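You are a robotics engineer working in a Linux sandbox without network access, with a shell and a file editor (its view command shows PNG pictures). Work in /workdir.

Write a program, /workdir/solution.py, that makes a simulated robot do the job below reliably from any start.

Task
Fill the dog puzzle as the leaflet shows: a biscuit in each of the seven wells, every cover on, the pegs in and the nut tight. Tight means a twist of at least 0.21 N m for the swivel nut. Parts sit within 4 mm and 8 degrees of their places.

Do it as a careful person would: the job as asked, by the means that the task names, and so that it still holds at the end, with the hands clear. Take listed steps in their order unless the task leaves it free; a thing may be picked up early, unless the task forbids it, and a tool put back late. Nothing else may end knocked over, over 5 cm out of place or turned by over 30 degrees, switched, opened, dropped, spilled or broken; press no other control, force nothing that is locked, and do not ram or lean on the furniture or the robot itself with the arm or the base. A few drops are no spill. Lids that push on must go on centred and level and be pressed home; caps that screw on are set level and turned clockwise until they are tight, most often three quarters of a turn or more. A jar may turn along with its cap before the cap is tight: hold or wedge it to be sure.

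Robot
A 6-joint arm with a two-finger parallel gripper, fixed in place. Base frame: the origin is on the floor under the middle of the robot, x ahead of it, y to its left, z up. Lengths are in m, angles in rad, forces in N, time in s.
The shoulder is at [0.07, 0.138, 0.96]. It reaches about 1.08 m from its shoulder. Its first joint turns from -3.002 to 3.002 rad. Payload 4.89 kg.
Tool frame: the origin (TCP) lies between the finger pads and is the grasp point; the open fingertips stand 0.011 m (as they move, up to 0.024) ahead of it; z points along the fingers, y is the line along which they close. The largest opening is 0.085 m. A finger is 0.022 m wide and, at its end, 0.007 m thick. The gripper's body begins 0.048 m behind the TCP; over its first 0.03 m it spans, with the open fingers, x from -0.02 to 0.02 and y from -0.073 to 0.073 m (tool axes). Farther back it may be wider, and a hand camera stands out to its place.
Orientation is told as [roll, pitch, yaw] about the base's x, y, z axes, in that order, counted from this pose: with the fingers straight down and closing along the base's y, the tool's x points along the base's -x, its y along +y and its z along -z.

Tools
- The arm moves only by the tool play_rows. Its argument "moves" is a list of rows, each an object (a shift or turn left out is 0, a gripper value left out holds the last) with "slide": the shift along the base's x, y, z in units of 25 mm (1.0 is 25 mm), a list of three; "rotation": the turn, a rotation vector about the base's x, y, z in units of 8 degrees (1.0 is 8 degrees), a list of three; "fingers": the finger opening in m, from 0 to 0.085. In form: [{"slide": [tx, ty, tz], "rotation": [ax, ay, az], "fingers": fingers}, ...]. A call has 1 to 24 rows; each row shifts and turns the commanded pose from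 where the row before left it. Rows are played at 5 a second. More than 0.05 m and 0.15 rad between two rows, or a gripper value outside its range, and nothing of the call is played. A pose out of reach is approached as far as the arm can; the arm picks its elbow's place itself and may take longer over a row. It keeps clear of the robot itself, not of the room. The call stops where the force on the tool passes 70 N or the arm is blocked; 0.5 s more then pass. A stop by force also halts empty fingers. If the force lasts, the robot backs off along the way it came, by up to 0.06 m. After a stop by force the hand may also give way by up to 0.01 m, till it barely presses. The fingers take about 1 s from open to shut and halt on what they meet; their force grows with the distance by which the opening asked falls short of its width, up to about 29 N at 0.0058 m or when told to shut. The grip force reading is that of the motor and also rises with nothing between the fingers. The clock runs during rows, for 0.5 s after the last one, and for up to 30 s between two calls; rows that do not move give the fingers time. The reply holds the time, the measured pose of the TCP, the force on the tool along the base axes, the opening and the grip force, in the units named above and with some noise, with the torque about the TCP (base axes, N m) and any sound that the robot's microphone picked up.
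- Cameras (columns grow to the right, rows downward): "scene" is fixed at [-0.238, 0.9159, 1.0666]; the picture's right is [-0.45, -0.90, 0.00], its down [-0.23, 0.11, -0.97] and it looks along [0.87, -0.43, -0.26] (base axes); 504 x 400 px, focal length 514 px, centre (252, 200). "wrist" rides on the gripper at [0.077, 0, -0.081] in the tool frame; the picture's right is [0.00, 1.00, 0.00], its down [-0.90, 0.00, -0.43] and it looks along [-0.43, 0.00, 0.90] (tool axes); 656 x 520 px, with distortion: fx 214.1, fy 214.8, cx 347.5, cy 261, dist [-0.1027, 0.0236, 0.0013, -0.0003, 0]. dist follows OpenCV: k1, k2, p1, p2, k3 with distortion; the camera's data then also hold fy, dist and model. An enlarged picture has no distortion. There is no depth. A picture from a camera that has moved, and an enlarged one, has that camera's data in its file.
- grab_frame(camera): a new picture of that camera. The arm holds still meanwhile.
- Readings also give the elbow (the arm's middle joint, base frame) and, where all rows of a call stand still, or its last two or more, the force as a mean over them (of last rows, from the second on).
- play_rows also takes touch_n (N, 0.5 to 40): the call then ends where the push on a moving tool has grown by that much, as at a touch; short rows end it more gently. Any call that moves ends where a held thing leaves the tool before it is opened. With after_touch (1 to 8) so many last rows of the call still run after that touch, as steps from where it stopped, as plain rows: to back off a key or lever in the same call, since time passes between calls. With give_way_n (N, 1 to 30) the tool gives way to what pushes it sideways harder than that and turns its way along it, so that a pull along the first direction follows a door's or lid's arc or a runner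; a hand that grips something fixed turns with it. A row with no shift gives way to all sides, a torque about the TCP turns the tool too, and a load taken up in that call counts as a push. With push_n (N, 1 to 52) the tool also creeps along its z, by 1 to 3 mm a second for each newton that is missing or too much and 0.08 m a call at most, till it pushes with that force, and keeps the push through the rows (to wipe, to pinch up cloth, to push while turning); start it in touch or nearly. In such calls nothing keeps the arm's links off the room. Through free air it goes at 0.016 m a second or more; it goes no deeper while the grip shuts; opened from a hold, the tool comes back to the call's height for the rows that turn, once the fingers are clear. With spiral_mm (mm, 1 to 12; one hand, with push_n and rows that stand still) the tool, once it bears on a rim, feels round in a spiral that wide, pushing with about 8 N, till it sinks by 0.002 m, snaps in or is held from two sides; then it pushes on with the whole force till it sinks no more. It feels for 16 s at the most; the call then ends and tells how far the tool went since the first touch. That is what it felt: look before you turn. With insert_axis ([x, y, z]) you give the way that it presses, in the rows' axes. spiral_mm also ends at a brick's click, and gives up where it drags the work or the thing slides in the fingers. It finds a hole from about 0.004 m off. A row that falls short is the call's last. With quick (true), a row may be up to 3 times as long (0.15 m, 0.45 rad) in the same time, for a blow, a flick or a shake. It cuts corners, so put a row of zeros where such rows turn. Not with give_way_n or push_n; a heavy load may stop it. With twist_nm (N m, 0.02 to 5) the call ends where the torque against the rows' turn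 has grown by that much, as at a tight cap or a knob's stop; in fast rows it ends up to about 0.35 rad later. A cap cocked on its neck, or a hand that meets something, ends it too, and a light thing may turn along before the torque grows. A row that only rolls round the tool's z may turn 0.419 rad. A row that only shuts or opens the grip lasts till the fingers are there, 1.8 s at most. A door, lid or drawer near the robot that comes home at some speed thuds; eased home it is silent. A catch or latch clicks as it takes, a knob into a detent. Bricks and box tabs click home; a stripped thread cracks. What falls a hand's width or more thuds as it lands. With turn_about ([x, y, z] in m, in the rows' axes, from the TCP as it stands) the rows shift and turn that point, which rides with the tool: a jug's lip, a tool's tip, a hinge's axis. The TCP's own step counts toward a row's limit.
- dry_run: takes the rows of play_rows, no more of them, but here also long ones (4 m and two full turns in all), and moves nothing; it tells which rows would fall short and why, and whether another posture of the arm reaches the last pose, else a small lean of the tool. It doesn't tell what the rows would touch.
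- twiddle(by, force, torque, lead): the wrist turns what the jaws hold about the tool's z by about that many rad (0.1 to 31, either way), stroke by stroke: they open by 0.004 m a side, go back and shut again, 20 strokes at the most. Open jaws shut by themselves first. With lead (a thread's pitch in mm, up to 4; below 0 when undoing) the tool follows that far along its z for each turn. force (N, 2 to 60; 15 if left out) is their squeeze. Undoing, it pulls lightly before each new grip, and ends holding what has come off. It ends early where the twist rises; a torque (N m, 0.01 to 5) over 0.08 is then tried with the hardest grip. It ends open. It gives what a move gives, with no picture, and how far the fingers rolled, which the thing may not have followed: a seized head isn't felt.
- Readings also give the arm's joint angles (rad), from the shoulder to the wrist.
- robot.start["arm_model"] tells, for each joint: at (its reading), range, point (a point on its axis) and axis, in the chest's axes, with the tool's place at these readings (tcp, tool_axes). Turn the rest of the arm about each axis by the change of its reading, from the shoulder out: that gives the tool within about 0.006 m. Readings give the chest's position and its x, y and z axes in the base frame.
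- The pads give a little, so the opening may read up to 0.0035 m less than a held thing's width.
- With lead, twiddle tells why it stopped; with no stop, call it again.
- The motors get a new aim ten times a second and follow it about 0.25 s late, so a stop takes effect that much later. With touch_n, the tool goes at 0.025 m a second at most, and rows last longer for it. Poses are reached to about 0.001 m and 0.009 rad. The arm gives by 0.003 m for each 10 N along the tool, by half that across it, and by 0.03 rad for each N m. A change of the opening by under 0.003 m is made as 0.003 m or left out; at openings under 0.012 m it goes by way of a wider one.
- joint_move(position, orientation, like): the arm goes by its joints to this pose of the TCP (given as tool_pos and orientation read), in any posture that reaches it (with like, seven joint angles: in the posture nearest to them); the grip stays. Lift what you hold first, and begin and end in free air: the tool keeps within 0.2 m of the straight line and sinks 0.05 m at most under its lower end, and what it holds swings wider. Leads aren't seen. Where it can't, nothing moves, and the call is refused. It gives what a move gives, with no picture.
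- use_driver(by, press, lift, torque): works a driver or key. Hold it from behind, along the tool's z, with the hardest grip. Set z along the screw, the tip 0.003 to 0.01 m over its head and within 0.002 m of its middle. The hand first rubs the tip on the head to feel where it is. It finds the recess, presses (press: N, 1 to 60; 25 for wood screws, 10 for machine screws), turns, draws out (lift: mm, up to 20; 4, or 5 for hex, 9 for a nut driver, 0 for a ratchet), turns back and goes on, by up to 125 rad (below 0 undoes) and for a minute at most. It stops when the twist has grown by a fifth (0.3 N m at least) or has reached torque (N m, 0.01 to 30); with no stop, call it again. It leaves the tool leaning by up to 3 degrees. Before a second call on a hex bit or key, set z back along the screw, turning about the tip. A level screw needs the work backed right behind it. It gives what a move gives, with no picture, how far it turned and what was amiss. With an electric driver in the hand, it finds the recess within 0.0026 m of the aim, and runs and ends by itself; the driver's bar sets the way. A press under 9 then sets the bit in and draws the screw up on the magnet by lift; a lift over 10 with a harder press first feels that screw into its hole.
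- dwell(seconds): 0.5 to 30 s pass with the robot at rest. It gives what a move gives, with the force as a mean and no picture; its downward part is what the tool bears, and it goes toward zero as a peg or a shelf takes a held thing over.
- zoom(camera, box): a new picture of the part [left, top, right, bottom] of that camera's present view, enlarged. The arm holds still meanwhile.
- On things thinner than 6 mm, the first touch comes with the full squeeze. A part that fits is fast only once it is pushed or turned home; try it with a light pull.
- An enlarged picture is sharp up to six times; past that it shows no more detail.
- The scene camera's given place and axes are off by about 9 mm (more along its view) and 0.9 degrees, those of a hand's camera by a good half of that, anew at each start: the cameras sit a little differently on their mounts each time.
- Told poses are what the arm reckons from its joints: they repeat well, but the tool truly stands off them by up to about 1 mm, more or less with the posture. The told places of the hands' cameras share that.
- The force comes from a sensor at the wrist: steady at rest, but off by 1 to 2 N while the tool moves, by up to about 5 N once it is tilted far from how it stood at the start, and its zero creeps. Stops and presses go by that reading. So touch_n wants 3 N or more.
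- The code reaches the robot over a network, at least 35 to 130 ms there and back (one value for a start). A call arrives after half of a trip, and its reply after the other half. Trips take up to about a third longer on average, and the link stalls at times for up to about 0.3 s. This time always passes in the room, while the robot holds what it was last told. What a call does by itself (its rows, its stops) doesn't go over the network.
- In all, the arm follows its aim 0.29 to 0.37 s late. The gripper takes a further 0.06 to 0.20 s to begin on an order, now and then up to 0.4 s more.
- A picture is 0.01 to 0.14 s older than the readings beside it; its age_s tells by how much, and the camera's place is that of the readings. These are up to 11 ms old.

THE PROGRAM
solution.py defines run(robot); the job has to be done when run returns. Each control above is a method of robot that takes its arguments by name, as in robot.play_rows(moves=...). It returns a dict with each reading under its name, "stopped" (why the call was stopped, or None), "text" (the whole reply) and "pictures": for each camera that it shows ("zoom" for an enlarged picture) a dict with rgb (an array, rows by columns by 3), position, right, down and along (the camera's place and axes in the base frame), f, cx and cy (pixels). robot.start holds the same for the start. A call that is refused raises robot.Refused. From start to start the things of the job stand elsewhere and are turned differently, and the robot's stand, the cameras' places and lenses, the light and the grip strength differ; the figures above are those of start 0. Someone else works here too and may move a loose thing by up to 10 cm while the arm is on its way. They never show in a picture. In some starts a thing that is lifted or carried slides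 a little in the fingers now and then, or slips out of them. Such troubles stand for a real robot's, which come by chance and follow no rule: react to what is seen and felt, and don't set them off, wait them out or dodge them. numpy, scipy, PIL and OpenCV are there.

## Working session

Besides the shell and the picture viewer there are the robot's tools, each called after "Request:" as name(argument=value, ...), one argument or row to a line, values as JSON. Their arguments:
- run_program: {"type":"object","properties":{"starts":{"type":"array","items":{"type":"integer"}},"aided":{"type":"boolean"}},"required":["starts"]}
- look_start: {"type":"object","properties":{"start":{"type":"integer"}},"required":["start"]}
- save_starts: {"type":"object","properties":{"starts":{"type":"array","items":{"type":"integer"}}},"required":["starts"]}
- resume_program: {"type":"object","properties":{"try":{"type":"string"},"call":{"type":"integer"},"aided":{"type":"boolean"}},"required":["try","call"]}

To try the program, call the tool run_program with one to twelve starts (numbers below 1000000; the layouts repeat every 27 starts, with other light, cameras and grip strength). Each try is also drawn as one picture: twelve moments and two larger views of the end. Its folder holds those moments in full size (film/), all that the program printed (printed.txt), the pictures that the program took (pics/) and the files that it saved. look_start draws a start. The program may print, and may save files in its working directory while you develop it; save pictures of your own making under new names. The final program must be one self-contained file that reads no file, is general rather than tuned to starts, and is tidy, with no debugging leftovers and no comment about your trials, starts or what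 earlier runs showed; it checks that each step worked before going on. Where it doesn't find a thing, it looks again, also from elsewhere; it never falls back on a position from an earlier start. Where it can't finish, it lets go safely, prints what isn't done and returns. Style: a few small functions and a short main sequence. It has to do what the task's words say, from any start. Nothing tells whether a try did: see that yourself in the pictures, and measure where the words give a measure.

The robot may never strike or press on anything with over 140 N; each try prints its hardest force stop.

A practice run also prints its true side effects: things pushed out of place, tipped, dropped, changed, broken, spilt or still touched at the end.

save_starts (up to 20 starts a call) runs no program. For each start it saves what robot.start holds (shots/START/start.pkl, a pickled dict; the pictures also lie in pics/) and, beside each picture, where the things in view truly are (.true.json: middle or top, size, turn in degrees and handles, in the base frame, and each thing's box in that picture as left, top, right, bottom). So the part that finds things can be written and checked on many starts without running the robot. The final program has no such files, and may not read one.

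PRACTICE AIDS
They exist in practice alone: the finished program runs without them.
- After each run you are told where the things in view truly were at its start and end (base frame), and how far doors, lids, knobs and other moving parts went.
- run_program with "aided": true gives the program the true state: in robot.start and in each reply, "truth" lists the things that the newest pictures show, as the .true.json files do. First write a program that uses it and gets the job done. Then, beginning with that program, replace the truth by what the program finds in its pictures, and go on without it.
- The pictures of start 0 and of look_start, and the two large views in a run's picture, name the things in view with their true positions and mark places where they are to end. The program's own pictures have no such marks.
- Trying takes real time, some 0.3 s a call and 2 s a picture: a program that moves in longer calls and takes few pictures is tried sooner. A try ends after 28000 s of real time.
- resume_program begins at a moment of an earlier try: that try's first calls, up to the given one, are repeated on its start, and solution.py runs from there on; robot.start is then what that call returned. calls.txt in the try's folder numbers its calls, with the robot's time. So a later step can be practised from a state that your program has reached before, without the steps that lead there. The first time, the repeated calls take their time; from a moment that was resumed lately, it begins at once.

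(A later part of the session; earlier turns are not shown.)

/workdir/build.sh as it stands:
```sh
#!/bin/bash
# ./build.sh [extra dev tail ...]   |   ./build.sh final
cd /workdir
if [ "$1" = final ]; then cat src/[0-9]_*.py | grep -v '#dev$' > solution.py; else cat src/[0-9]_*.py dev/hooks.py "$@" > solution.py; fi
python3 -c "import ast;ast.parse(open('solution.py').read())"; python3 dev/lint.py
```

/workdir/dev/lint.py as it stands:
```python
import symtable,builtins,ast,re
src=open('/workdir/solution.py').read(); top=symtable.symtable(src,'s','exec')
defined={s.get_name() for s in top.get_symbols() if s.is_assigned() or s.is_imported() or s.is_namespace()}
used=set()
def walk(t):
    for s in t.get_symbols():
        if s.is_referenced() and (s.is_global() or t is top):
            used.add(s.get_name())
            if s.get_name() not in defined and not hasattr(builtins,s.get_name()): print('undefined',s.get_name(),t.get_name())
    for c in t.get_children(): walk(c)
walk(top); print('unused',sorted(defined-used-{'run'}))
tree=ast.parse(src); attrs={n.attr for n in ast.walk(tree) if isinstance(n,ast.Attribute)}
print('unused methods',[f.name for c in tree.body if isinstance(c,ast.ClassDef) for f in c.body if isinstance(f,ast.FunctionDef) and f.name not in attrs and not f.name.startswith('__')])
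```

```bash
cd /workdir && cp solution.py /tmp/solution_prev.py && ./build.sh final && sed -n 1,420p solution.py
```

```text
unused ['_']
unused methods []
"""Fill the dog puzzle in the leaflet's order: biscuits, sliders, bone, pegs, nut, lids.

The hand camera is calibrated on the board. Every part is found by its colour and measured by
fitting its outline, on the table, in the hand and in its place; the last step in is by feel.

Poses are 4 x 4 matrices. The "hand" frame is the tool frame with z pointing up the fingers and
the camera on its -x side. A part's frame lies in the middle of its foot, the board's in the
middle of its top. Shapes are given in mm, all else in m.
"""
from contextlib import suppress
from copy import copy
from dataclasses import dataclass, field, replace
from itertools import chain, product
from operator import itemgetter

import cv2
import numpy as np
from scipy.ndimage import map_coordinates, uniform_filter1d
from scipy.optimize import least_squares
from scipy.spatial.transform import Rotation

MM = 0.001
DEG = np.pi / 180
CELL = 4 * MM        # of maps of the table
UP = np.array([0.0, 0.0, 1.0])


class Setback(Exception):
    """A step did not work out; it may be tried again."""


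class Astray(Setback):
    """A part has fallen or been left somewhere near a point."""

    def __init__(self, text, point):
        super().__init__(text)
        self.point = point


class Failure(Exception):
    """The job cannot be finished."""


# ---------------------------------------------------------------- geometry

def pose(x=0.0, y=0.0, z=0.0, yaw=0.0, pitch=0.0, roll=0.0):
    result = np.eye(4)
    result[:3, :3] = Rotation.from_euler("xyz", [roll, pitch, yaw]).as_matrix()
    result[:3, 3] = x, y, z
    return result


def nudged(frame, step):
    """The frame shifted by step[:3] and turned by step[3:6], both in its own axes."""
    change = np.eye(4)
    change[:3, :3] = cv2.Rodrigues(np.asarray(step[3:6], float))[0]
    change[:3, 3] = step[:3]
    return frame @ change


def raised(frame, height):
    return pose(z=height) @ frame


def inverse(frame):
    return np.linalg.inv(frame)


def carry(frame, points):
    return np.asarray(points) @ frame[:3, :3].T + frame[:3, 3]


def yaw_of(frame):
    return np.arctan2(-frame[0, 1], frame[1, 1])


def tilt_of(frame):
    return np.arccos(np.clip(frame[2, 2], -1, 1))


def unspun(frame):
    """The frame turned about its z until its x points down."""
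    return pose(*frame[:3, 3], np.arctan2(frame[1, 2], frame[0, 2]), tilt_of(frame))


def apart(one, other):
    """Horizontal distance between two frames."""
    return np.linalg.norm(one[:2, 3] - other[:2, 3])


def wrap(angle, period=2 * np.pi):
    return (angle + period / 2) % period - period / 2


def best(results):
    """The (thing, score) pair with the highest score."""
    return max(results, key=lambda result: result[1])


def ring(radius, z, sides=32, x=0.0, y=0.0):
    """Corners of a regular polygon with the given inner radius and a flat side toward +x."""
    angles = (np.arange(sides) + 0.5) * 2 * np.pi / sides
    outer = radius / np.cos(np.pi / sides)
    return np.c_[x + outer * np.cos(angles), y + outer * np.sin(angles), np.full(sides, z)] * MM


def turned(*profile, **where):
    """A convex solid from (radius, z) pairs."""
    return np.vstack([ring(radius, z, **where) for radius, z in profile])


def block(xs, ys, zs):
    return np.array([[x, y, z] for x in xs for y in ys for z in zs]) * MM


def grid(xs, ys, z, step=4.0):
    """Points that cover a level rectangle."""
    lines = [np.linspace(a, b, int((b - a) / step) + 2) for a, b in (xs, ys)]
    return block(*lines, [z])


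# ---------------------------------------------------------------- the things of the job

@dataclass(eq=False)
class Shape:
    """Convex solids, the rims of holes, and the weights of log RGB that bring the outline out."""
    solids: list
    contrast: tuple
    rims: list = field(default_factory=list)


@dataclass(eq=False, kw_only=True)
class Kind(Shape):
    """A kind of loose part and how it is gripped."""
    name: str
    colour: tuple       # hue, its spread, least saturation; None for black
    period: float       # the turn after which it looks the same; 0 for a round one
    width: float        # where it is gripped
    tips: float         # height of the fingertips over its foot in the grip
    shut: float = 0.0   # the opening asked for in the grip

    @property
    def height(self):
        return max(solid[:, 2].max() for solid in self.solids)

    @property
    def centre(self):
        """The middle of its bulk."""
        volumes = [np.ptp(solid, axis=0).prod() for solid in self.solids]
        return np.average([solid.mean(0) for solid in self.solids], axis=0, weights=volumes)

    @property
    def radius(self):
        return max(np.linalg.norm(solid[:, :2], axis=1).max() for solid in self.solids)

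    def levels(self, frame):
        """The heights of its corners in a pose."""
        return carry(frame, np.vstack(self.solids))[:, 2]

    def resting(self, frame, z):
        """The pose raised or lowered until it rests on the level z."""
        return raised(frame, z - self.levels(frame).min())


def knob(foot, top):
    return [turned((8, foot), (8, top - 5)),
            turned((8, top - 6.5), (8.9, top - 4.5), (8.9, top - 2), (8.4, top - 0.6), (7, top))]


def lid(name, colour, contrast, sides, plug, flange):
    solids = [turned((plug - 0.7, 0), (plug, 5.3), sides=sides),
              turned((flange, 5.3), (flange, 10.2), (flange - 0.8, 11), sides=sides)] + knob(11, 34)
    period = 2 * np.pi / sides if sides <= 6 else 0.0
    return Kind(solids, contrast, name=name, colour=colour, period=period, width=18 * MM, tips=16 * MM)


BISCUIT = Kind([turned((10.5, 0), (11.7, 1.5), (11.7, 9.5), (10.5, 11))], (1, -0.6, -0.4),
               name="biscuit", colour=(27, 11, 0.38), period=0.0, width=23.4 * MM, tips=4.5 * MM,
               shut=20.6 * MM)
SLIDER = Kind([np.vstack([block((-26, 26), (-22, 22), (0, 6.2)), block((-25.2, 25.2), (-21.2, 21.2), [7])])]
              + knob(7, 30), (-1, 0, 1),
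              name="slider", colour=(220, 18, 0.3), period=np.pi, width=18 * MM, tips=15.5 * MM)
BONE = Kind([block((-73.5, 73.5), (-20, 20), (0, 9.7))]
            + [turned((16.9, 0), (16.9, 9.7), x=x, y=y) for x in (-63, 63) for y in (-16, 16)],
            (1, -0.6, -0.4), [ring(4.5, 9.2), ring(6.4, 9.2, x=-64)],
            name="bone", colour=(23, 13, 0.42), period=2 * np.pi, width=40 * MM, tips=3.5 * MM)
PEG = Kind([turned((4.3, 0), (5.9, 1.8), (5.9, 18)),
            turned((8.2, 17.6), (9, 18.4), (9, 40.6), (7.9, 42.9), (5.6, 44))], (1, -1, 0),
           name="peg", colour=(1, 11, 0.35), period=0.0, width=18 * MM, tips=31.5 * MM)
NUT = Kind([turned((14.75, 0), (14.75, 15))], (-1 / 3, -1 / 3, -1 / 3),
           name="nut", colour=None, period=0.0, width=30 * MM, tips=4 * MM)
ROUND_LID = lid("round lid", (46, 8, 0.42), (0.5, 0.5, -1), 32, 17.8, 22.5)
SQUARE_LID = lid("square lid", (132, 25, 0.24), (-0.7, 1, -0.3), 4, 17, 21.5)
HEX_LID = lid("hexagonal lid", (268, 22, 0.28), (0.3, -1, 0.7), 6, 17, 21.3)
WOOD = (33, 10, 0.2)
STAND = Kind([block((-75, 75), (-22, 22), (0, 18))], (1, 0, -1),
             name="peg holder", colour=WOOD, period=np.pi, width=44 * MM, tips=0.0)
KINDS = [BONE, STAND, SLIDER, PEG, ROUND_LID, SQUARE_LID, HEX_LID, NUT, BISCUIT]
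# The leaflet leans back along +x from the middle of its lower edge.
LEAFLET = np.vstack([block((0, 146), (-215, 215), [0]), block([146], (-215, 215), [270])])

TABLE_GUESS = 0.74              # a usual table's height; the true one is measured on the board
BOARD_THICKNESS = 27 * MM
TRAY_FLOOR = 3.5 * MM
PITCH, TWIST = 1.25 * MM, 0.3   # of the stud's thread; the twist (N m) that the nut is tightened to
TRACK_Y, STUD = -62, (-70, 40)
# x, y, inner radius and sides of the wells and the peg holes
LID_WELLS = {ROUND_LID: (50, 64, 18.5, 32), SQUARE_LID: (89, 6, 17.5, 4), HEX_LID: (128, 64, 17.5, 6)}
WELLS = [(x, y, 16.5, 32) for x, y in ((41.5, TRACK_Y), (-41.5, TRACK_Y), (-106, 40), (-34, 40))]
WELLS += LID_WELLS.values()
PEG_HOLES = [(x, y, 6.3, 32) for x, y in ((78.5, TRACK_Y), (-78.5, TRACK_Y), (-134, 40))]
RAILS = [((-160, 160), (TRACK_Y + y - 5, TRACK_Y + y + 5), (0, 8)) for y in (-27.8, 27.8)]
LIPS = [((-68.5, 68.5), (TRACK_Y + y - 8.1, TRACK_Y + y + 8.1), (8, 12)) for y in (-24.7, 24.7)]
STOP = ((-15.5, 15.5), (TRACK_Y - 23, TRACK_Y + 23), (0, 8))
FITTINGS = [block(*box) for box in RAILS + LIPS + [STOP]] + [turned((4, 0), (4, 23), x=STUD[0], y=STUD[1])]
BOARD = Shape([block((-160, 160), (-100, 100), (-27, -0.3))] + FITTINGS[:4], (1, 0, -1),
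              [ring(radius, -0.6, sides, x, y) for x, y, radius, sides in WELLS + PEG_HOLES])


@dataclass(eq=False)
class Slot:
    """Where on the board a part belongs, and where it is set down to get there."""
    name: str
    kind: Kind
    place: np.ndarray
    entry: np.ndarray
    rim: float          # height over the board at which its foot could first catch


def slot(name, kind, x, y, z, entry=None, rim=0):
    place = pose(x * MM, y * MM, z * MM)
    return Slot(name, kind, place, place if entry is None else pose(*np.multiply(entry, MM)), rim * MM)


SLOTS = [slot(f"biscuit {n + 1}", BISCUIT, x, y, -depth, (x, y, -3))
         for n, ((x, y, _, _), depth) in enumerate(zip(WELLS, [15] * 4 + [19] * 3))]
SLOTS += [slot(f"slider {n + 1}", SLIDER, side * 41.5, TRACK_Y, 0, (side * 108, TRACK_Y, 0), rim=8)
          for n, side in enumerate((1, -1))]
SLOTS += [slot("bone", BONE, *STUD, 0, rim=23)]
SLOTS += [slot(f"peg {n + 1}", PEG, x, y, top - 18, rim=top)
          for n, ((x, y, _, _), top) in enumerate(zip(PEG_HOLES, (0, 0, 10)))]
SLOTS += [slot("nut", NUT, *STUD, 10, (*STUD, 17.5), rim=23)]
SLOTS += [slot(kind.name, kind, x, y, -6) for kind, (x, y, _, _) in LID_WELLS.items()]


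def fingertips(opening):
    """How far the fingertips stand ahead of the TCP."""
    return 0.0242 - 0.0132 * ((opening - 0.012) / 0.073) ** 2


def gripper_solids(opening):
    """The gripper as the hand camera sees it, in the hand frame."""
    half, tip = opening / 2 / MM, -fingertips(opening) / MM
    solids = [block((-30, 30), (-40, 40), (48, 62))]
    for side in (-1, 1):
        solids += [block((-11.5, 11.5), side * (half + np.array([0, 8.5])), (tip - 0.5, tip + 38)),
                   block((-8, 8), side * (half + np.array([6, 13.5])), (tip + 4, tip + 38)),
                   np.vstack([block((-18, 18), side * (half + np.array([0, 20])), [tip + 37]),
                              block((-20, 20), side * np.array([half * 0.4, half * 0.7 + 48]), [52])])]
    return solids


def gripper_boxes(opening):
    """Lowest and highest corners of boxes round the fingers, the wrist, its plug and the camera."""
    solids = gripper_solids(opening) + [block((-45, 45), (-45, 45), [75]), block((30, 65), (-20, 20), [52]),
                                        block((-108, -40), (-25, 25), [62])]
    return np.array([(solid.min(0), solid.max(0)) for solid in solids])

# ---------------------------------------------------------------- pictures

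def camera_frame(picture):
    frame = np.eye(4)
    axes = np.column_stack([picture["right"], picture["down"], picture["along"]])
    frame[:3, :3] = Rotation.from_matrix(axes).as_matrix()
    frame[:3, 3] = picture["position"]
    return frame


def white_balance(rgb):
    """Channel gains that make the dull parts of a picture grey."""
    pixels = rgb.reshape(-1, 3)[::7].astype(np.float32) + 1
    pixels = pixels[(pixels.min(1) > 50) & (pixels.max(1) < 230)]
    shares = pixels / pixels.mean(1, keepdims=True)
    dull = np.abs(shares - np.median(shares, 0)).max(1) < 0.06
    return (1 / np.median(shares[dull], 0)).astype(np.float32)


class View:
    """An undistorted picture, its camera, and what the gripper hides in it."""

    def __init__(self, picture, gains, fix=np.eye(4), hand=None, opening=0.0):
        self.told = camera_frame(picture)
        self.camera = self.told @ fix
        self.f = picture["f"]
        self.centre = np.array([picture["cx"], picture["cy"]]) - 0.5
        self.hand = hand
        rgb = cv2.GaussianBlur(picture["rgb"].astype(np.float32), (0, 0), 0.8) * gains
        self.log = np.log(rgb + 8)
        self.hue, self.saturation, self.value = cv2.split(cv2.cvtColor(rgb, cv2.COLOR_RGB2HSV))
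        self.hidden = np.zeros(rgb.shape[:2], bool)
        if hand is not None:
            self.hidden = self.cover(hand, gripper_solids(opening))

    def project(self, points, camera=None):
        camera = self.camera if camera is None else camera
        local = (np.asarray(points) - camera[:3, 3]) @ camera[:3, :3]
        return local[..., :2] / np.maximum(local[..., 2:], 0.004) * self.f + self.centre

    def ground(self, pixels, z):
        """Where the rays through these pixels meet the level z."""
        flat = (np.asarray(pixels, float) - self.centre) / self.f
        rays = np.concatenate([flat, np.ones_like(flat[..., :1])], -1) @ self.camera[:3, :3].T
        origin = self.camera[:3, 3]
        return origin + rays * (z - origin[2]) / np.minimum(rays[..., 2:], -0.02)

    def scale(self, point):
        """Pixels to the metre at a point."""
        return self.f / max((point - self.camera[:3, 3]) @ self.camera[:3, 2], 0.02)

    def cover(self, frame, solids):
        """The pixels that convex solids cover."""
        mask = np.zeros(self.hue.shape, np.uint8)
        for solid in solids:
            pixels = np.clip(self.project(carry(frame, solid)), -2e4, 2e4)
            hull = cv2.convexHull(np.round(pixels * 8).astype(np.int32))
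            cv2.fillConvexPoly(mask, hull, 1, shift=3)
        return mask > 0

    def behind(self, things):
        """The same picture with the pixels hidden that these (frame, solids) cover."""
        other = copy(self)
        for frame, solids in things:
            other.hidden = other.hidden | grown(self.cover(frame, solids))
        return other

    def sample(self, plane, pixels, outside=np.nan):
        where = [pixels[..., 1], pixels[..., 0]]
        return map_coordinates(plane.astype(np.float32), where, order=1, cval=outside)

    def coloured(self, colour):
        """The pixels of a colour, given as (hue, spread of the hue, least saturation)."""
        hue, spread, saturation = colour
        near = np.abs(wrap(self.hue - hue, 360)) < spread
        return near & (self.saturation > saturation) & (self.value > 18) & ~self.hidden


def disc(radius):
    return cv2.getStructuringElement(cv2.MORPH_ELLIPSE, (2 * radius + 1,) * 2)


def grown(mask):
    return cv2.dilate(mask.view(np.uint8), disc(2)) > 0


def filled(mask):
    mask = mask.astype(np.uint8)
    contours, _ = cv2.findContours(mask, cv2.RETR_EXTERNAL, cv2.CHAIN_APPROX_SIMPLE)
    return cv2.drawContours(mask, contours, -1, 1, cv2.FILLED) > 0


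def blobs(mask, least=12):
    """The pixels (column, row) of each connected patch of a mask."""
    count, labels, stats, _ = cv2.connectedComponentsWithStats(mask.astype(np.uint8))
    for label in range(1, count):
        left, top, width, height, area = stats[label]
        if area >= least:
            rows, columns = np.nonzero(labels[top:top + height, left:left + width] == label)
            yield np.c_[columns + left, rows + top]


# ---------------------------------------------------------------- fitting shapes to edges

def trace(view, frame, corners, spacing):
    """Points along a closed line, and the picture's directions across it toward the outside."""
    pixels = view.project(carry(frame, corners))
    sides = np.roll(pixels, -1, 0) - pixels
    lengths = np.linalg.norm(sides, axis=1) + 1e-9
    ends = np.cumsum(lengths)
    along = np.arange(spacing / 2, ends[-1], max(spacing, ends[-1] / 400))
    side = np.searchsorted(ends, along)
    rest = ((ends[side] - along) / lengths[side])[:, None]
    points = corners[side] * rest + np.roll(corners, -1, 0)[side] * (1 - rest)
    sense = np.sign(cv2.contourArea(pixels.astype(np.float32), oriented=True))
    return points, sense * np.c_[sides[side, 1], -sides[side, 0]] / lengths[side, None]


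def outline(view, frame, solids, spacing):
    """Points and outward directions of the outline that convex solids have together."""
    hulls = [solid[cv2.convexHull(view.project(carry(frame, solid)).astype(np.float32),
                                  returnPoints=False)[:, 0]] for solid in solids]
    points, normals = map(np.vstack, zip(*(trace(view, frame, hull, spacing) for hull in hulls)))
    beyond = view.project(carry(frame, points)) + 2.5 * normals
    free = view.sample(view.cover(frame, solids), beyond, 0) < 0.01
    return points[free], normals[free]


def seek(view, frame, points, normals, plane, radius):
    """Where `plane` falls most steeply along each normal; unseen points are left out."""
    steps = np.arange(-radius - 1, radius + 1.1, 0.5)
    pixels = view.project(carry(frame, points))
    lines = pixels[:, None] + normals[:, None] * steps[None, :, None]
    seen = view.sample(view.hidden, lines, 1).max(1, initial=0) < 0.5
    fall = -2 * np.gradient(view.sample(plane, lines[seen]), axis=1)
    best = (fall / (1 + (steps / (2 * radius)) ** 2))[:, 1:-1].argmax(1) + 1
    before, peak, after = (fall[np.arange(len(best)), best + k] for k in (-1, 0, 1))
    between = np.clip(0.5 * (before - after) / np.minimum(before - 2 * peak + after, -1e-6), -1, 1)
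    found = pixels[seen] + normals[seen] * (steps[best] + 0.5 * between)[:, None]
    return points[seen], normals[seen], found, peak > 0.022


def match(view, frame, shape, radius):
    """Pairs points of a shape's outline and hole rims with edges within `radius` (m) of them."""
    scale = view.scale(frame[:3, 3])
    reach, spacing = max(radius * scale, 2.0), np.clip(1.5 * MM * scale, 2.0, 7.0)
    contrast = view.log @ np.float32(shape.contrast)
    pairs = [seek(view, frame, *outline(view, frame, shape.solids, spacing), contrast, reach)]
    if shape.rims:
        rims = [trace(view, frame, rim, spacing / 2) for rim in shape.rims]
        points, normals = map(np.vstack, zip(*rims))
        pairs.append(seek(view, frame, points, -normals, view.log.mean(2), reach))
```

```bash
cd /workdir && sed -n 420,860p solution.py
```

```text
        pairs.append(seek(view, frame, points, -normals, view.log.mean(2), reach))
    return tuple(np.concatenate(column) for column in zip(*pairs))


def misfit(view, frame, pairs, camera=None):
    """Signed pixel distances between the shape and the edges paired with it."""
    points, normals, found, clear = pairs
    return ((view.project(carry(frame, points), camera) - found) * normals).sum(1)[clear]


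def fit(views, shape, frame, doubt, radii):
    """The pose near `frame` that suits the pictures, and the share of the shape's edges found.

    `doubt` tells how far each of the six coordinates may be off, `radii` how far from the shape
    its edges are sought in each round. Blur widens or narrows outlines; that is fitted too.
    """
    scales = [view.scale(frame[:3, 3]) for view in views]
    scale = np.mean(scales)
    doubt, step = np.r_[doubt, 0.03 * MM + 0.1 / scale], np.zeros(7)

    def errors(trial):
        return np.concatenate([misfit(view, nudged(frame, trial), pair) / own + trial[6]
                               for view, pair, own in zip(views, pairs, scales)])

    def costs(trial):
        ratios = errors(trial) / max(radius / 5, 0.5 / scale)
        return np.r_[np.sign(ratios) * np.sqrt(np.log1p(ratios ** 2)), 1.5 * trial / doubt]

    for radius in np.multiply(radii, MM):
        pairs = [match(view, nudged(frame, step), shape, radius) for view in views]
        clear = np.concatenate([pair[3] for pair in pairs])
        if clear.sum() < 12:
            return frame, 0.0
        step = least_squares(costs, step, x_scale=doubt, max_nfev=12).x
    return nudged(frame, step), (np.abs(errors(step)) < max(0.35 * MM, 1 / scale)).sum() / len(clear)


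# ---------------------------------------------------------------- finding the board

def wooden_slabs(view, z):
    """Rough poses of the wide wooden patches at level z, the largest in the picture first."""
    line = np.arange(-1.2, 1.2, CELL)
    floor = np.stack([*np.meshgrid(line, line), np.full((len(line),) * 2, z)], -1)
    wood = (view.sample(view.coloured(WOOD), view.project(floor), 0) > 0.5).astype(np.uint8)
    wood = cv2.morphologyEx(cv2.morphologyEx(wood, cv2.MORPH_CLOSE, disc(2)), cv2.MORPH_OPEN, disc(10))
    slabs = []
    for cells in blobs(wood, 0.025 / CELL ** 2):
        middle, sides, angle = cv2.minAreaRect(line[cells].astype(np.float32))
        frame = pose(*middle, z, (angle + 90 * (sides[0] < sides[1])) * DEG)
        slabs.append((len(cells) * view.scale(frame[:3, 3]) ** 3, frame))
    return [frame for _, frame in sorted(slabs, key=lambda slab: -slab[0])]


def find_board(view, z):
    """The board's pose from a picture that shows it from above, or None."""
    doubt = [20 * MM, 20 * MM, 10 * MM, 0.3 * DEG, 0.3 * DEG, 5 * DEG]
    for rough in wooden_slabs(view, z):
        frame, share = best(fit([view], BOARD, rough @ pose(yaw=turn), doubt, (20, 12, 6, 3, 2)) for turn in (0, np.pi))
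        if share > 0.6:
            return level(frame)
    return None


def level(frame):
    return pose(*frame[:3, 3], yaw_of(frame))


def calibrate(views, board):
    """The error of the hand camera's told place, the board's pose, and the share of edges found."""
    def unpack(values):
        return nudged(np.eye(4), values[:6]), board @ pose(*values[6:])

    values = np.zeros(10)
    doubt = np.r_[[6 * MM] * 3, [0.6 * DEG] * 3, [20 * MM] * 3, 3 * DEG]
    for radius in np.array([10, 6, 3, 1.5, 1.2]) * MM:
        fix, frame = unpack(values)
        for view in views:
            view.camera = view.told @ fix
        pairs = [match(view, frame, BOARD, radius) for view in views]

        def errors(trial):
            fix, frame = unpack(trial)
            return np.concatenate([misfit(view, frame, pair, view.told @ fix) / view.scale(frame[:3, 3])
                                   for view, pair in zip(views, pairs)])

        values = least_squares(lambda trial: np.r_[errors(trial) / (radius / 4), trial / doubt],
                               values, x_scale=doubt, loss="cauchy").x
    share = (np.abs(errors(values)) < 0.8 * MM).sum() / max(sum(len(pair[3]) for pair in pairs), 1)
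    return *unpack(values), share


# ---------------------------------------------------------------- finding the leaflet and the parts

def find_leaflet(views, board, base):
    """The pose of the leaflet's lower edge, a step from grey to white behind the board, or None."""
    away = np.arctan2(*(board[:2, 3] - base[:2])[::-1])
    planes = [np.where(view.hidden, np.nan, view.log.min(2)) for view in views]
    depths, widths = np.arange(0.08, 0.45, CELL), np.arange(-0.5, 0.5, CELL)
    floor = np.stack([*np.meshgrid(depths, widths, indexing="ij"), np.zeros((len(depths), len(widths)))], -1)
    length, options = int(np.ptp(LEAFLET[:, 1]) / CELL), []
    for turn in np.arange(-50, 50, 1.0) * DEG:
        frame, steps, seen = pose(*board[:2, 3], board[2, 3] - BOARD_THICKNESS, away + turn), 0, 1e-3
        for view, plane in zip(views, planes):
            pixels = view.project(carry(frame, floor))
            white, grey = view.sample(plane, pixels), view.sample(view.saturation, pixels) < 0.2
            step = np.clip((white[3:] - white[:-3]) / 0.2, 0, 1) * grey[3:] * grey[:-3]
            steps, seen = steps + np.nan_to_num(step), seen + np.isfinite(step)
        inside, around = (uniform_filter1d(steps / seen, size, mode="constant") * size for size in (length, length + 30))
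        shares = (2 * inside - around) / length
        row, column = np.unravel_index(shares.argmax(), shares.shape)
        options.append((frame @ pose(depths[row + 1], widths[column]), shares[row, column]))
    frame, share = best(options)
    return frame if share > 0.55 else None


def painted(view, kind):
    """Masks of the pixels that have the colour of a kind of part, from lenient to strict."""
    if kind.colour is None:
        shrink = 8 / (view.f * 0.035 / max(view.camera[2, 3] - TABLE_GUESS, 0.1))
        small = cv2.resize(view.value.clip(0, 255).astype(np.uint8), None, fx=shrink, fy=shrink)
        around = cv2.resize(cv2.medianBlur(small, 25), view.value.shape[::-1])
        masks = [(view.value < share * around) & (view.saturation < 0.4) & ~view.hidden
                 for share in (0.8, 0.68, 0.56)]
    else:
        masks = [view.coloured(np.add(kind.colour, (0, 0, more))) for more in (0, 0.08, 0.16)]
    return [cv2.morphologyEx(mask.view(np.uint8), cv2.MORPH_OPEN, disc(1)) > 0 for mask in masks]


def crisp(view, kind, patch):
    """Whether a patch ends sharply, as a part does and a shadow or the grain of wood does not."""
    mask = np.zeros(view.hue.shape, np.uint8)
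    mask[patch[:, 1], patch[:, 0]] = 1
    steps = cv2.morphologyEx(view.log @ np.float32(kind.contrast), cv2.MORPH_GRADIENT, disc(2))
    return np.percentile(steps[mask > cv2.erode(mask, disc(1))], 40) > 0.12


def overlap(view, kind, frame, patch):
    """How well a part in this pose covers a patch of pixels (0 to 1), and the middle of what it covers."""
    cover = view.cover(frame, kind.solids) & ~view.hidden
    moments = cv2.moments(cover.view(np.uint8), True)
    shared = cover[patch[:, 1], patch[:, 0]].sum()
    middle = np.array([moments["m10"], moments["m01"]]) / moments["m00"] if moments["m00"] else patch.mean(0)
    return shared / (moments["m00"] + len(patch) - shared), middle


def attitudes(kind, tilts, step=15 * DEG):
    """Turns of a part about its foot: upright, or tilted every way by the given degrees."""
    spins = np.arange(0, max(min(kind.period, np.pi), DEG), 2 * step)
    for tilt in tilts:
        for yaw in np.arange(0, 2 * np.pi if tilt % 180 else max(kind.period, DEG), step):
            for spin in spins if tilt % 180 else [0]:
                yield pose(yaw=yaw, pitch=tilt * DEG) @ pose(yaw=spin)


def lay_over(view, kind, patch, attitude, z):
    """The pose in which a part, resting on level z, best covers a patch, and how well it does."""
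    frame = kind.resting(attitude, z)
    centre = carry(frame, kind.centre)
    target = view.ground(patch.mean(0), centre[2])
    frame = pose(*(target - centre)) @ frame
    frame = pose(*(target - view.ground(overlap(view, kind, frame, patch)[1], centre[2]))) @ frame
    return frame, overlap(view, kind, frame, patch)[0]


def triangulate(views, pixels):
    """The point nearest to the rays through one pixel of each picture."""
    origins = [view.camera[:3, 3] for view in views]
    rays = [view.ground(pixel, 0) - origin for view, pixel, origin in zip(views, pixels, origins)]
    across = [np.eye(3) - np.outer(ray, ray) / (ray @ ray) for ray in rays]
    return np.linalg.solve(sum(across), sum(matrix @ origin for matrix, origin in zip(across, origins)))


def find_pose(views, kind, patches):
    """The pose of a part that may lie any way, from its patches in pictures from several sides."""
    def score(frame):
        return np.mean([overlap(view, kind, frame, patch)[0] for view, patch in zip(views, patches)])

    def centred(frame):
        middles = [overlap(view, kind, frame, patch)[1] for view, patch in zip(views, patches)]
        return pose(*(centre - triangulate(views, middles))) @ frame

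    centre = triangulate(views, [patch.mean(0) for patch in patches])
    tilts = {BONE: (0, 15), BISCUIT: (0, 25, 55, 90), NUT: (0, 25, 55, 90)}.get(kind, (0, 25, 55, 90, 123))
    frames = [pose(*(centre - carry(turn, kind.centre))) @ turn for turn in attitudes(kind, tilts, 20 * DEG)]
    frames = sorted(map(centred, sorted(frames, key=score)[-24:]), key=score)[-5:]
    if kind is BONE:
        frames += [frame @ pose(yaw=np.pi) for frame in frames]
    return best(measure(views, kind, frame, 2 * FREE, (5, 3, 2, 1, 0.8)) for frame in frames)


# How far a part's six coordinates may be off: upright on a known level, upright at any, or lying any way
STANDING = np.array([4 * MM, 4 * MM, 0.02 * MM, 0.01 * DEG, 0.01 * DEG, 6 * DEG])
SLID = STANDING * [1, 1, 100, 1, 1, 1]
FREE = np.array([4 * MM, 4 * MM, 2 * MM, 8 * DEG, 8 * DEG, 6 * DEG])


def measure(views, kind, frame, doubt=STANDING, radii=(4, 2, 1, 0.8)):
    """A part's exact pose, and the share of its outline that was found there."""
    return fit(views, kind, frame, doubt * [1, 1, 1, 1, 1, 1 if kind.period else 1e-3], radii)

# ---------------------------------------------------------------- the arm and its camera

class Arm:
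    """Moves, grips and pictures; every move starts from the pose last measured."""

    def __init__(self, robot):
        self.robot = robot
        self.note(robot.start)
        self.lens = robot.start["pictures"]["wrist"]
        self.mount = inverse(self.hand) @ camera_frame(self.lens)
        self.gains = white_balance(self.lens["rgb"])
        self.fix = np.eye(4)
        model = robot.start["arm_model"]
        points, axes = np.array(model["point"]), np.array(model["axis"])
        self.base = points[0] + robot.start["chest position"]
        self.links = sum(np.linalg.norm(np.cross(points[b] - points[a], axes[1])) for a, b in ((1, 3), (3, 4)))
        self.sideways = (points[5] - points[0]) @ axes[1]
        self.wrist = abs((points[6] - points[5]) @ axes[5])
        self.length = abs((model["tcp"] - points[5]) @ axes[6])
        self.roll_limit = model["range"][6][1] - 8 * DEG

    def note(self, reply):
        roll, pitch, yaw = reply["orientation"]
        self.hand = pose(*reply["tool_pos"], yaw, pitch, roll)
        self.opening = reply["gripper_width"]
        self.force = np.array(reply["contact_force"])
        self.squeeze = reply["grip_force"]
        return reply

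    def bearing(self, point):
        """The first joint's angle that brings the wrist to a point."""
        x, y = point[:2] - self.base[:2]
        return np.arctan2(y, x) - np.arcsin(min(self.sideways / np.hypot(x, y), 1))

    def roll(self, hand):
        """How far the hand is turned from looking straight away from the robot."""
        return wrap(yaw_of(hand) - self.bearing(hand[:3, 3] + self.length * hand[:3, 2]))

    def forearm_end(self, hand):
        """Where the forearm meets the wrist at this pose."""
        wrist = hand[:3, 3] + self.length * hand[:3, 2]
        bearing = self.bearing(wrist)
        normal = np.array([-np.sin(bearing), np.cos(bearing), 0])
        outward = np.cross(normal, hand[:3, 2])
        return wrist - self.wrist * outward / np.linalg.norm(outward) - self.sideways * normal

    def slack(self, hand):
        """How much farther the arm could stretch at this pose."""
        return self.links - np.linalg.norm(self.forearm_end(hand) - self.base)

    def reaches(self, hand, spare=8 * MM):
        return self.slack(hand) > spare and abs(self.roll(hand)) < self.roll_limit

    def path(self, start, goal, stride):
        """Poses from start to goal, turning the way that the last joint allows."""
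        def lean(hand):
            return Rotation.from_matrix((pose(yaw=-yaw_of(hand)) @ hand)[:3, :3]).as_rotvec()

        turn = wrap(yaw_of(goal) - yaw_of(start))
        turn += 2 * np.pi * np.round((self.roll(goal) - self.roll(start) - turn) / (2 * np.pi))
        shift, first, tilt = goal[:3, 3] - start[:3, 3], lean(start), lean(goal) - lean(start)
        count = int(max(np.linalg.norm(shift) / stride, np.hypot(turn, np.linalg.norm(tilt)) / 0.13)) + 1
        return [nudged(pose(*(start[:3, 3] + part * shift), yaw_of(start) + part * turn),
                       np.r_[0, 0, 0, first + part * tilt]) for part in np.arange(1, count + 1) / count]

    def play(self, rows, **options):
        """Plays rows in as many calls as they need; tells why they stopped early, if they did."""
        for first in range(0, len(rows), 24):
            reply = self.note(self.robot.play_rows(moves=rows[first:first + 24], **options))
            if reply["stopped"]:
                return reply["stopped"]
        return None

    def move(self, *goals, fingers=None, stride=0.035, **options):
        poses = [self.hand]
        for goal in goals:
            poses += self.path(poses[-1], goal, stride)
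        rows = [{"slide": ((b[:3, 3] - a[:3, 3]) / 0.025).tolist(),
                 "rotation": (Rotation.from_matrix(b[:3, :3] @ a[:3, :3].T).as_rotvec() / (8 * DEG)).tolist()}
                for a, b in zip(poses, poses[1:])]
        if fingers is not None:
            rows[-1]["fingers"] = float(fingers)
        return self.play(rows, **options)

    def shift(self, vector, **options):
        return self.move(pose(*vector) @ self.hand, **options)

    def grip(self, opening):
        self.play([{"fingers": float(np.clip(opening, 0, 0.085))}])

    def press(self, force, **options):
        """Pushes straight down."""
        return self.play([{}] * 6, push_n=force, insert_axis=[0, 0, -1], **options)

    def picture(self, point, span):
        """A picture from the hand that shows `span` to each side of a point."""
        height, width = self.lens["rgb"].shape[:2]
        local = carry(inverse(self.hand @ self.mount @ self.fix), point)
        flat = local[:2] / max(local[2], 0.02)
        k1, k2 = self.lens["dist"][:2]
        square = min(flat @ flat, 3.0)
        middle = flat * (1 + k1 * square + k2 * square ** 2) * self.lens["f"]
        half = np.clip(span * self.lens["f"] / max(local[2], 0.02), height / 12, height / 2)
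        half = np.array([half * width / height, half])
        middle = np.clip(middle + [self.lens["cx"], self.lens["cy"]], half, [width, height] - half)
        box = [int(round(edge)) for edge in np.r_[middle - half, middle + half]]
        picture = self.robot.zoom(camera="wrist", box=box)["pictures"]["zoom"]
        self.hand = camera_frame(picture) @ inverse(self.mount)
        return picture

    def balance(self, point):
        """Sets the white balance on the table round a point."""
        self.gains = white_balance(self.picture(point, 0.22)["rgb"])

    def look(self, point, span):
        return View(self.picture(point, span), self.gains, self.fix, self.hand, self.opening)

    def viewpoint(self, point, distance, turn=0.0, slant=10 * DEG, ahead=20 * DEG):
        """A pose within reach from which the camera sees a point, `slant` off the vertical and
        `ahead` off the fingers' direction."""
        yaw = self.bearing(point) + turn
        for extra in np.arange(0, 50, 2.5) * DEG:
            heading = pose(*point, yaw, -(slant + extra))
            hand = pose(yaw=yaw, pitch=min(ahead - slant - extra, 15 * DEG))
            hand[:3, 3] = carry(heading, [0, 0, distance]) - hand[:3, :3] @ self.mount[:3, 3]
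            if self.reaches(hand, 15 * MM):
                break
        return hand



# ---------------------------------------------------------------- what stands where

@dataclass(eq=False)
class Part:
    kind: Kind
    frame: np.ndarray
    score: float = 1.0      # how well it matched the picture

    @property
    def middle(self):
        return carry(self.frame, self.kind.centre)

    @property
    def body(self):
        return self.frame, self.kind.solids


def roof(frame, solid):
    """Points over the footprint of a convex solid, at the height of its top."""
    corners = carry(frame, solid)
    hull = cv2.convexHull(corners[:, :2].astype(np.float32))[:, 0].astype(float)
    rim = np.vstack([np.linspace(a, b, int(np.linalg.norm(b - a) / CELL) + 1, endpoint=False)
                     for a, b in zip(hull, np.roll(hull, -1, 0))])
    rings = np.linspace(0, 1, int(min(cv2.minAreaRect(hull.astype(np.float32))[1]) / 0.012) + 2)
    points = (rim.mean(0) + rings[:, None, None] * (rim - rim.mean(0))).reshape(-1, 2)
    return np.c_[points, np.full(len(points), corners[:, 2].max())]


class Scene:
    """The board, the leaflet and the parts as they were last seen."""

    def __init__(self, board, leaflet):
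        self.board, self.leaflet = board, leaflet
        self.loose = []
        self.done = []          # slots that have been filled
        self.stray = None       # the kind of part that may have fallen over or lie on the board
        self.tray = []          # points at which biscuits lay on their tray
        self.vacated = []       # points of the table from which parts were taken
        self.doubted = []       # points at which a close look found no part that could be taken
        self.bumps = []         # points at which the fingers met something unseen

    @property
    def table(self):
        return self.board[2, 3] - BOARD_THICKNESS

    def on_board(self, point):
        return np.all(np.abs(carry(inverse(self.board), point)[:2]) < np.array([160, 100]) * MM)

    def on_tray(self, point, margin):
        return any(np.linalg.norm((point - other)[:2]) < margin for other in self.tray)

    def of_kind(self, kind):
        return [part for part in self.loose if part.kind is kind]

    def credit(self, part):
        """How sure it is that a part is there to be taken."""
        return part.score - 0.25 * sum(np.linalg.norm(point - part.middle) < 25 * MM for point in self.doubted)

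    def sure(self, kind):
        return [part for part in self.of_kind(kind) if self.credit(part) > 0.68]

    def waiting(self, kind):
        """The empty slots for a kind of part."""
        return [slot for slot in SLOTS if slot.kind is kind and slot not in self.done]

    def lacks(self, kind):
        return len(self.sure(kind)) < len(self.waiting(kind))

    def forget_strays(self):
        """Stops looking for fallen parts once there are none."""
        if not self.waiting(self.stray):
            self.loose = [part for part in self.loose if part.kind is not self.stray]
        if not any(self.on_board(part.middle) or tilt_of(part.frame) > DEG for part in self.of_kind(self.stray)):
            self.stray = None

    def covers(self):
        """The parts that have been put on top of the board."""
        return [Part(slot.kind, self.board @ slot.place) for slot in self.done if slot.kind is not BISCUIT]

    def leaflet_points(self):
        points = grid((0, 146), (-225, 225), 0, step=6)
        return carry(self.leaflet, points + np.outer(points[:, 0], UP) * 270 / 146 - [10 * MM, 0, 0])

    def obstacles(self, without=None):
        """Points on top of all that the gripper has to keep clear of."""
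        parts = [part for part in self.loose if part is not without and part.score > 0.6] + self.covers()
        return np.vstack([self.leaflet_points(), carry(self.board, grid((-160, 160), (-100, 100), 0, step=7))]
                         + [roof(self.board, solid) for solid in FITTINGS] + self.bumps
                         + [roof(part.frame, solid) for part in parts for solid in part.kind.solids])

    def explained(self, view, kind):
        """The pixels where the colour of a kind of part has some other reason."""
        things = [(self.leaflet, [LEAFLET])] + [part.body for part in self.covers() if part.kind is kind]
        if kind in (BONE, STAND, BISCUIT, NUT):
            wells = [ring(radius + 1, 0, sides, x, y) for x, y, radius, sides in WELLS + PEG_HOLES]
            things.append((self.board, BOARD.solids if kind is not self.stray else wells * (kind is BISCUIT)))
        if kind in (STAND, BISCUIT):
            things += [part.body for part in self.loose + self.covers()
                       if part.kind in (STAND, BONE) and part.kind is not kind and part.score > 0.6]
        return view.behind(things).hidden

    def spot(self, view, kind, mask):
        """Yields the parts of one kind that a mask of their colour shows; known ones keep a pose that still fits."""
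        fallen = kind is self.stray and kind not in (BONE, BISCUIT)
        for patch in blobs(mask, 30):
            aloft = self.on_board(view.ground(patch.mean(0), self.board[2, 3] + kind.centre[2]))
            z = self.board[2, 3] if aloft else self.table + (kind is BISCUIT) * TRAY_FLOOR
            middle = view.ground(patch.mean(0), z + kind.centre[2])
            size = len(patch) / view.cover(pose(*middle[:2], z), kind.solids).sum().clip(1)
            if 0.3 < size < 2.8 and np.linalg.norm(middle - self.board[:3, 3]) < 0.75:
```

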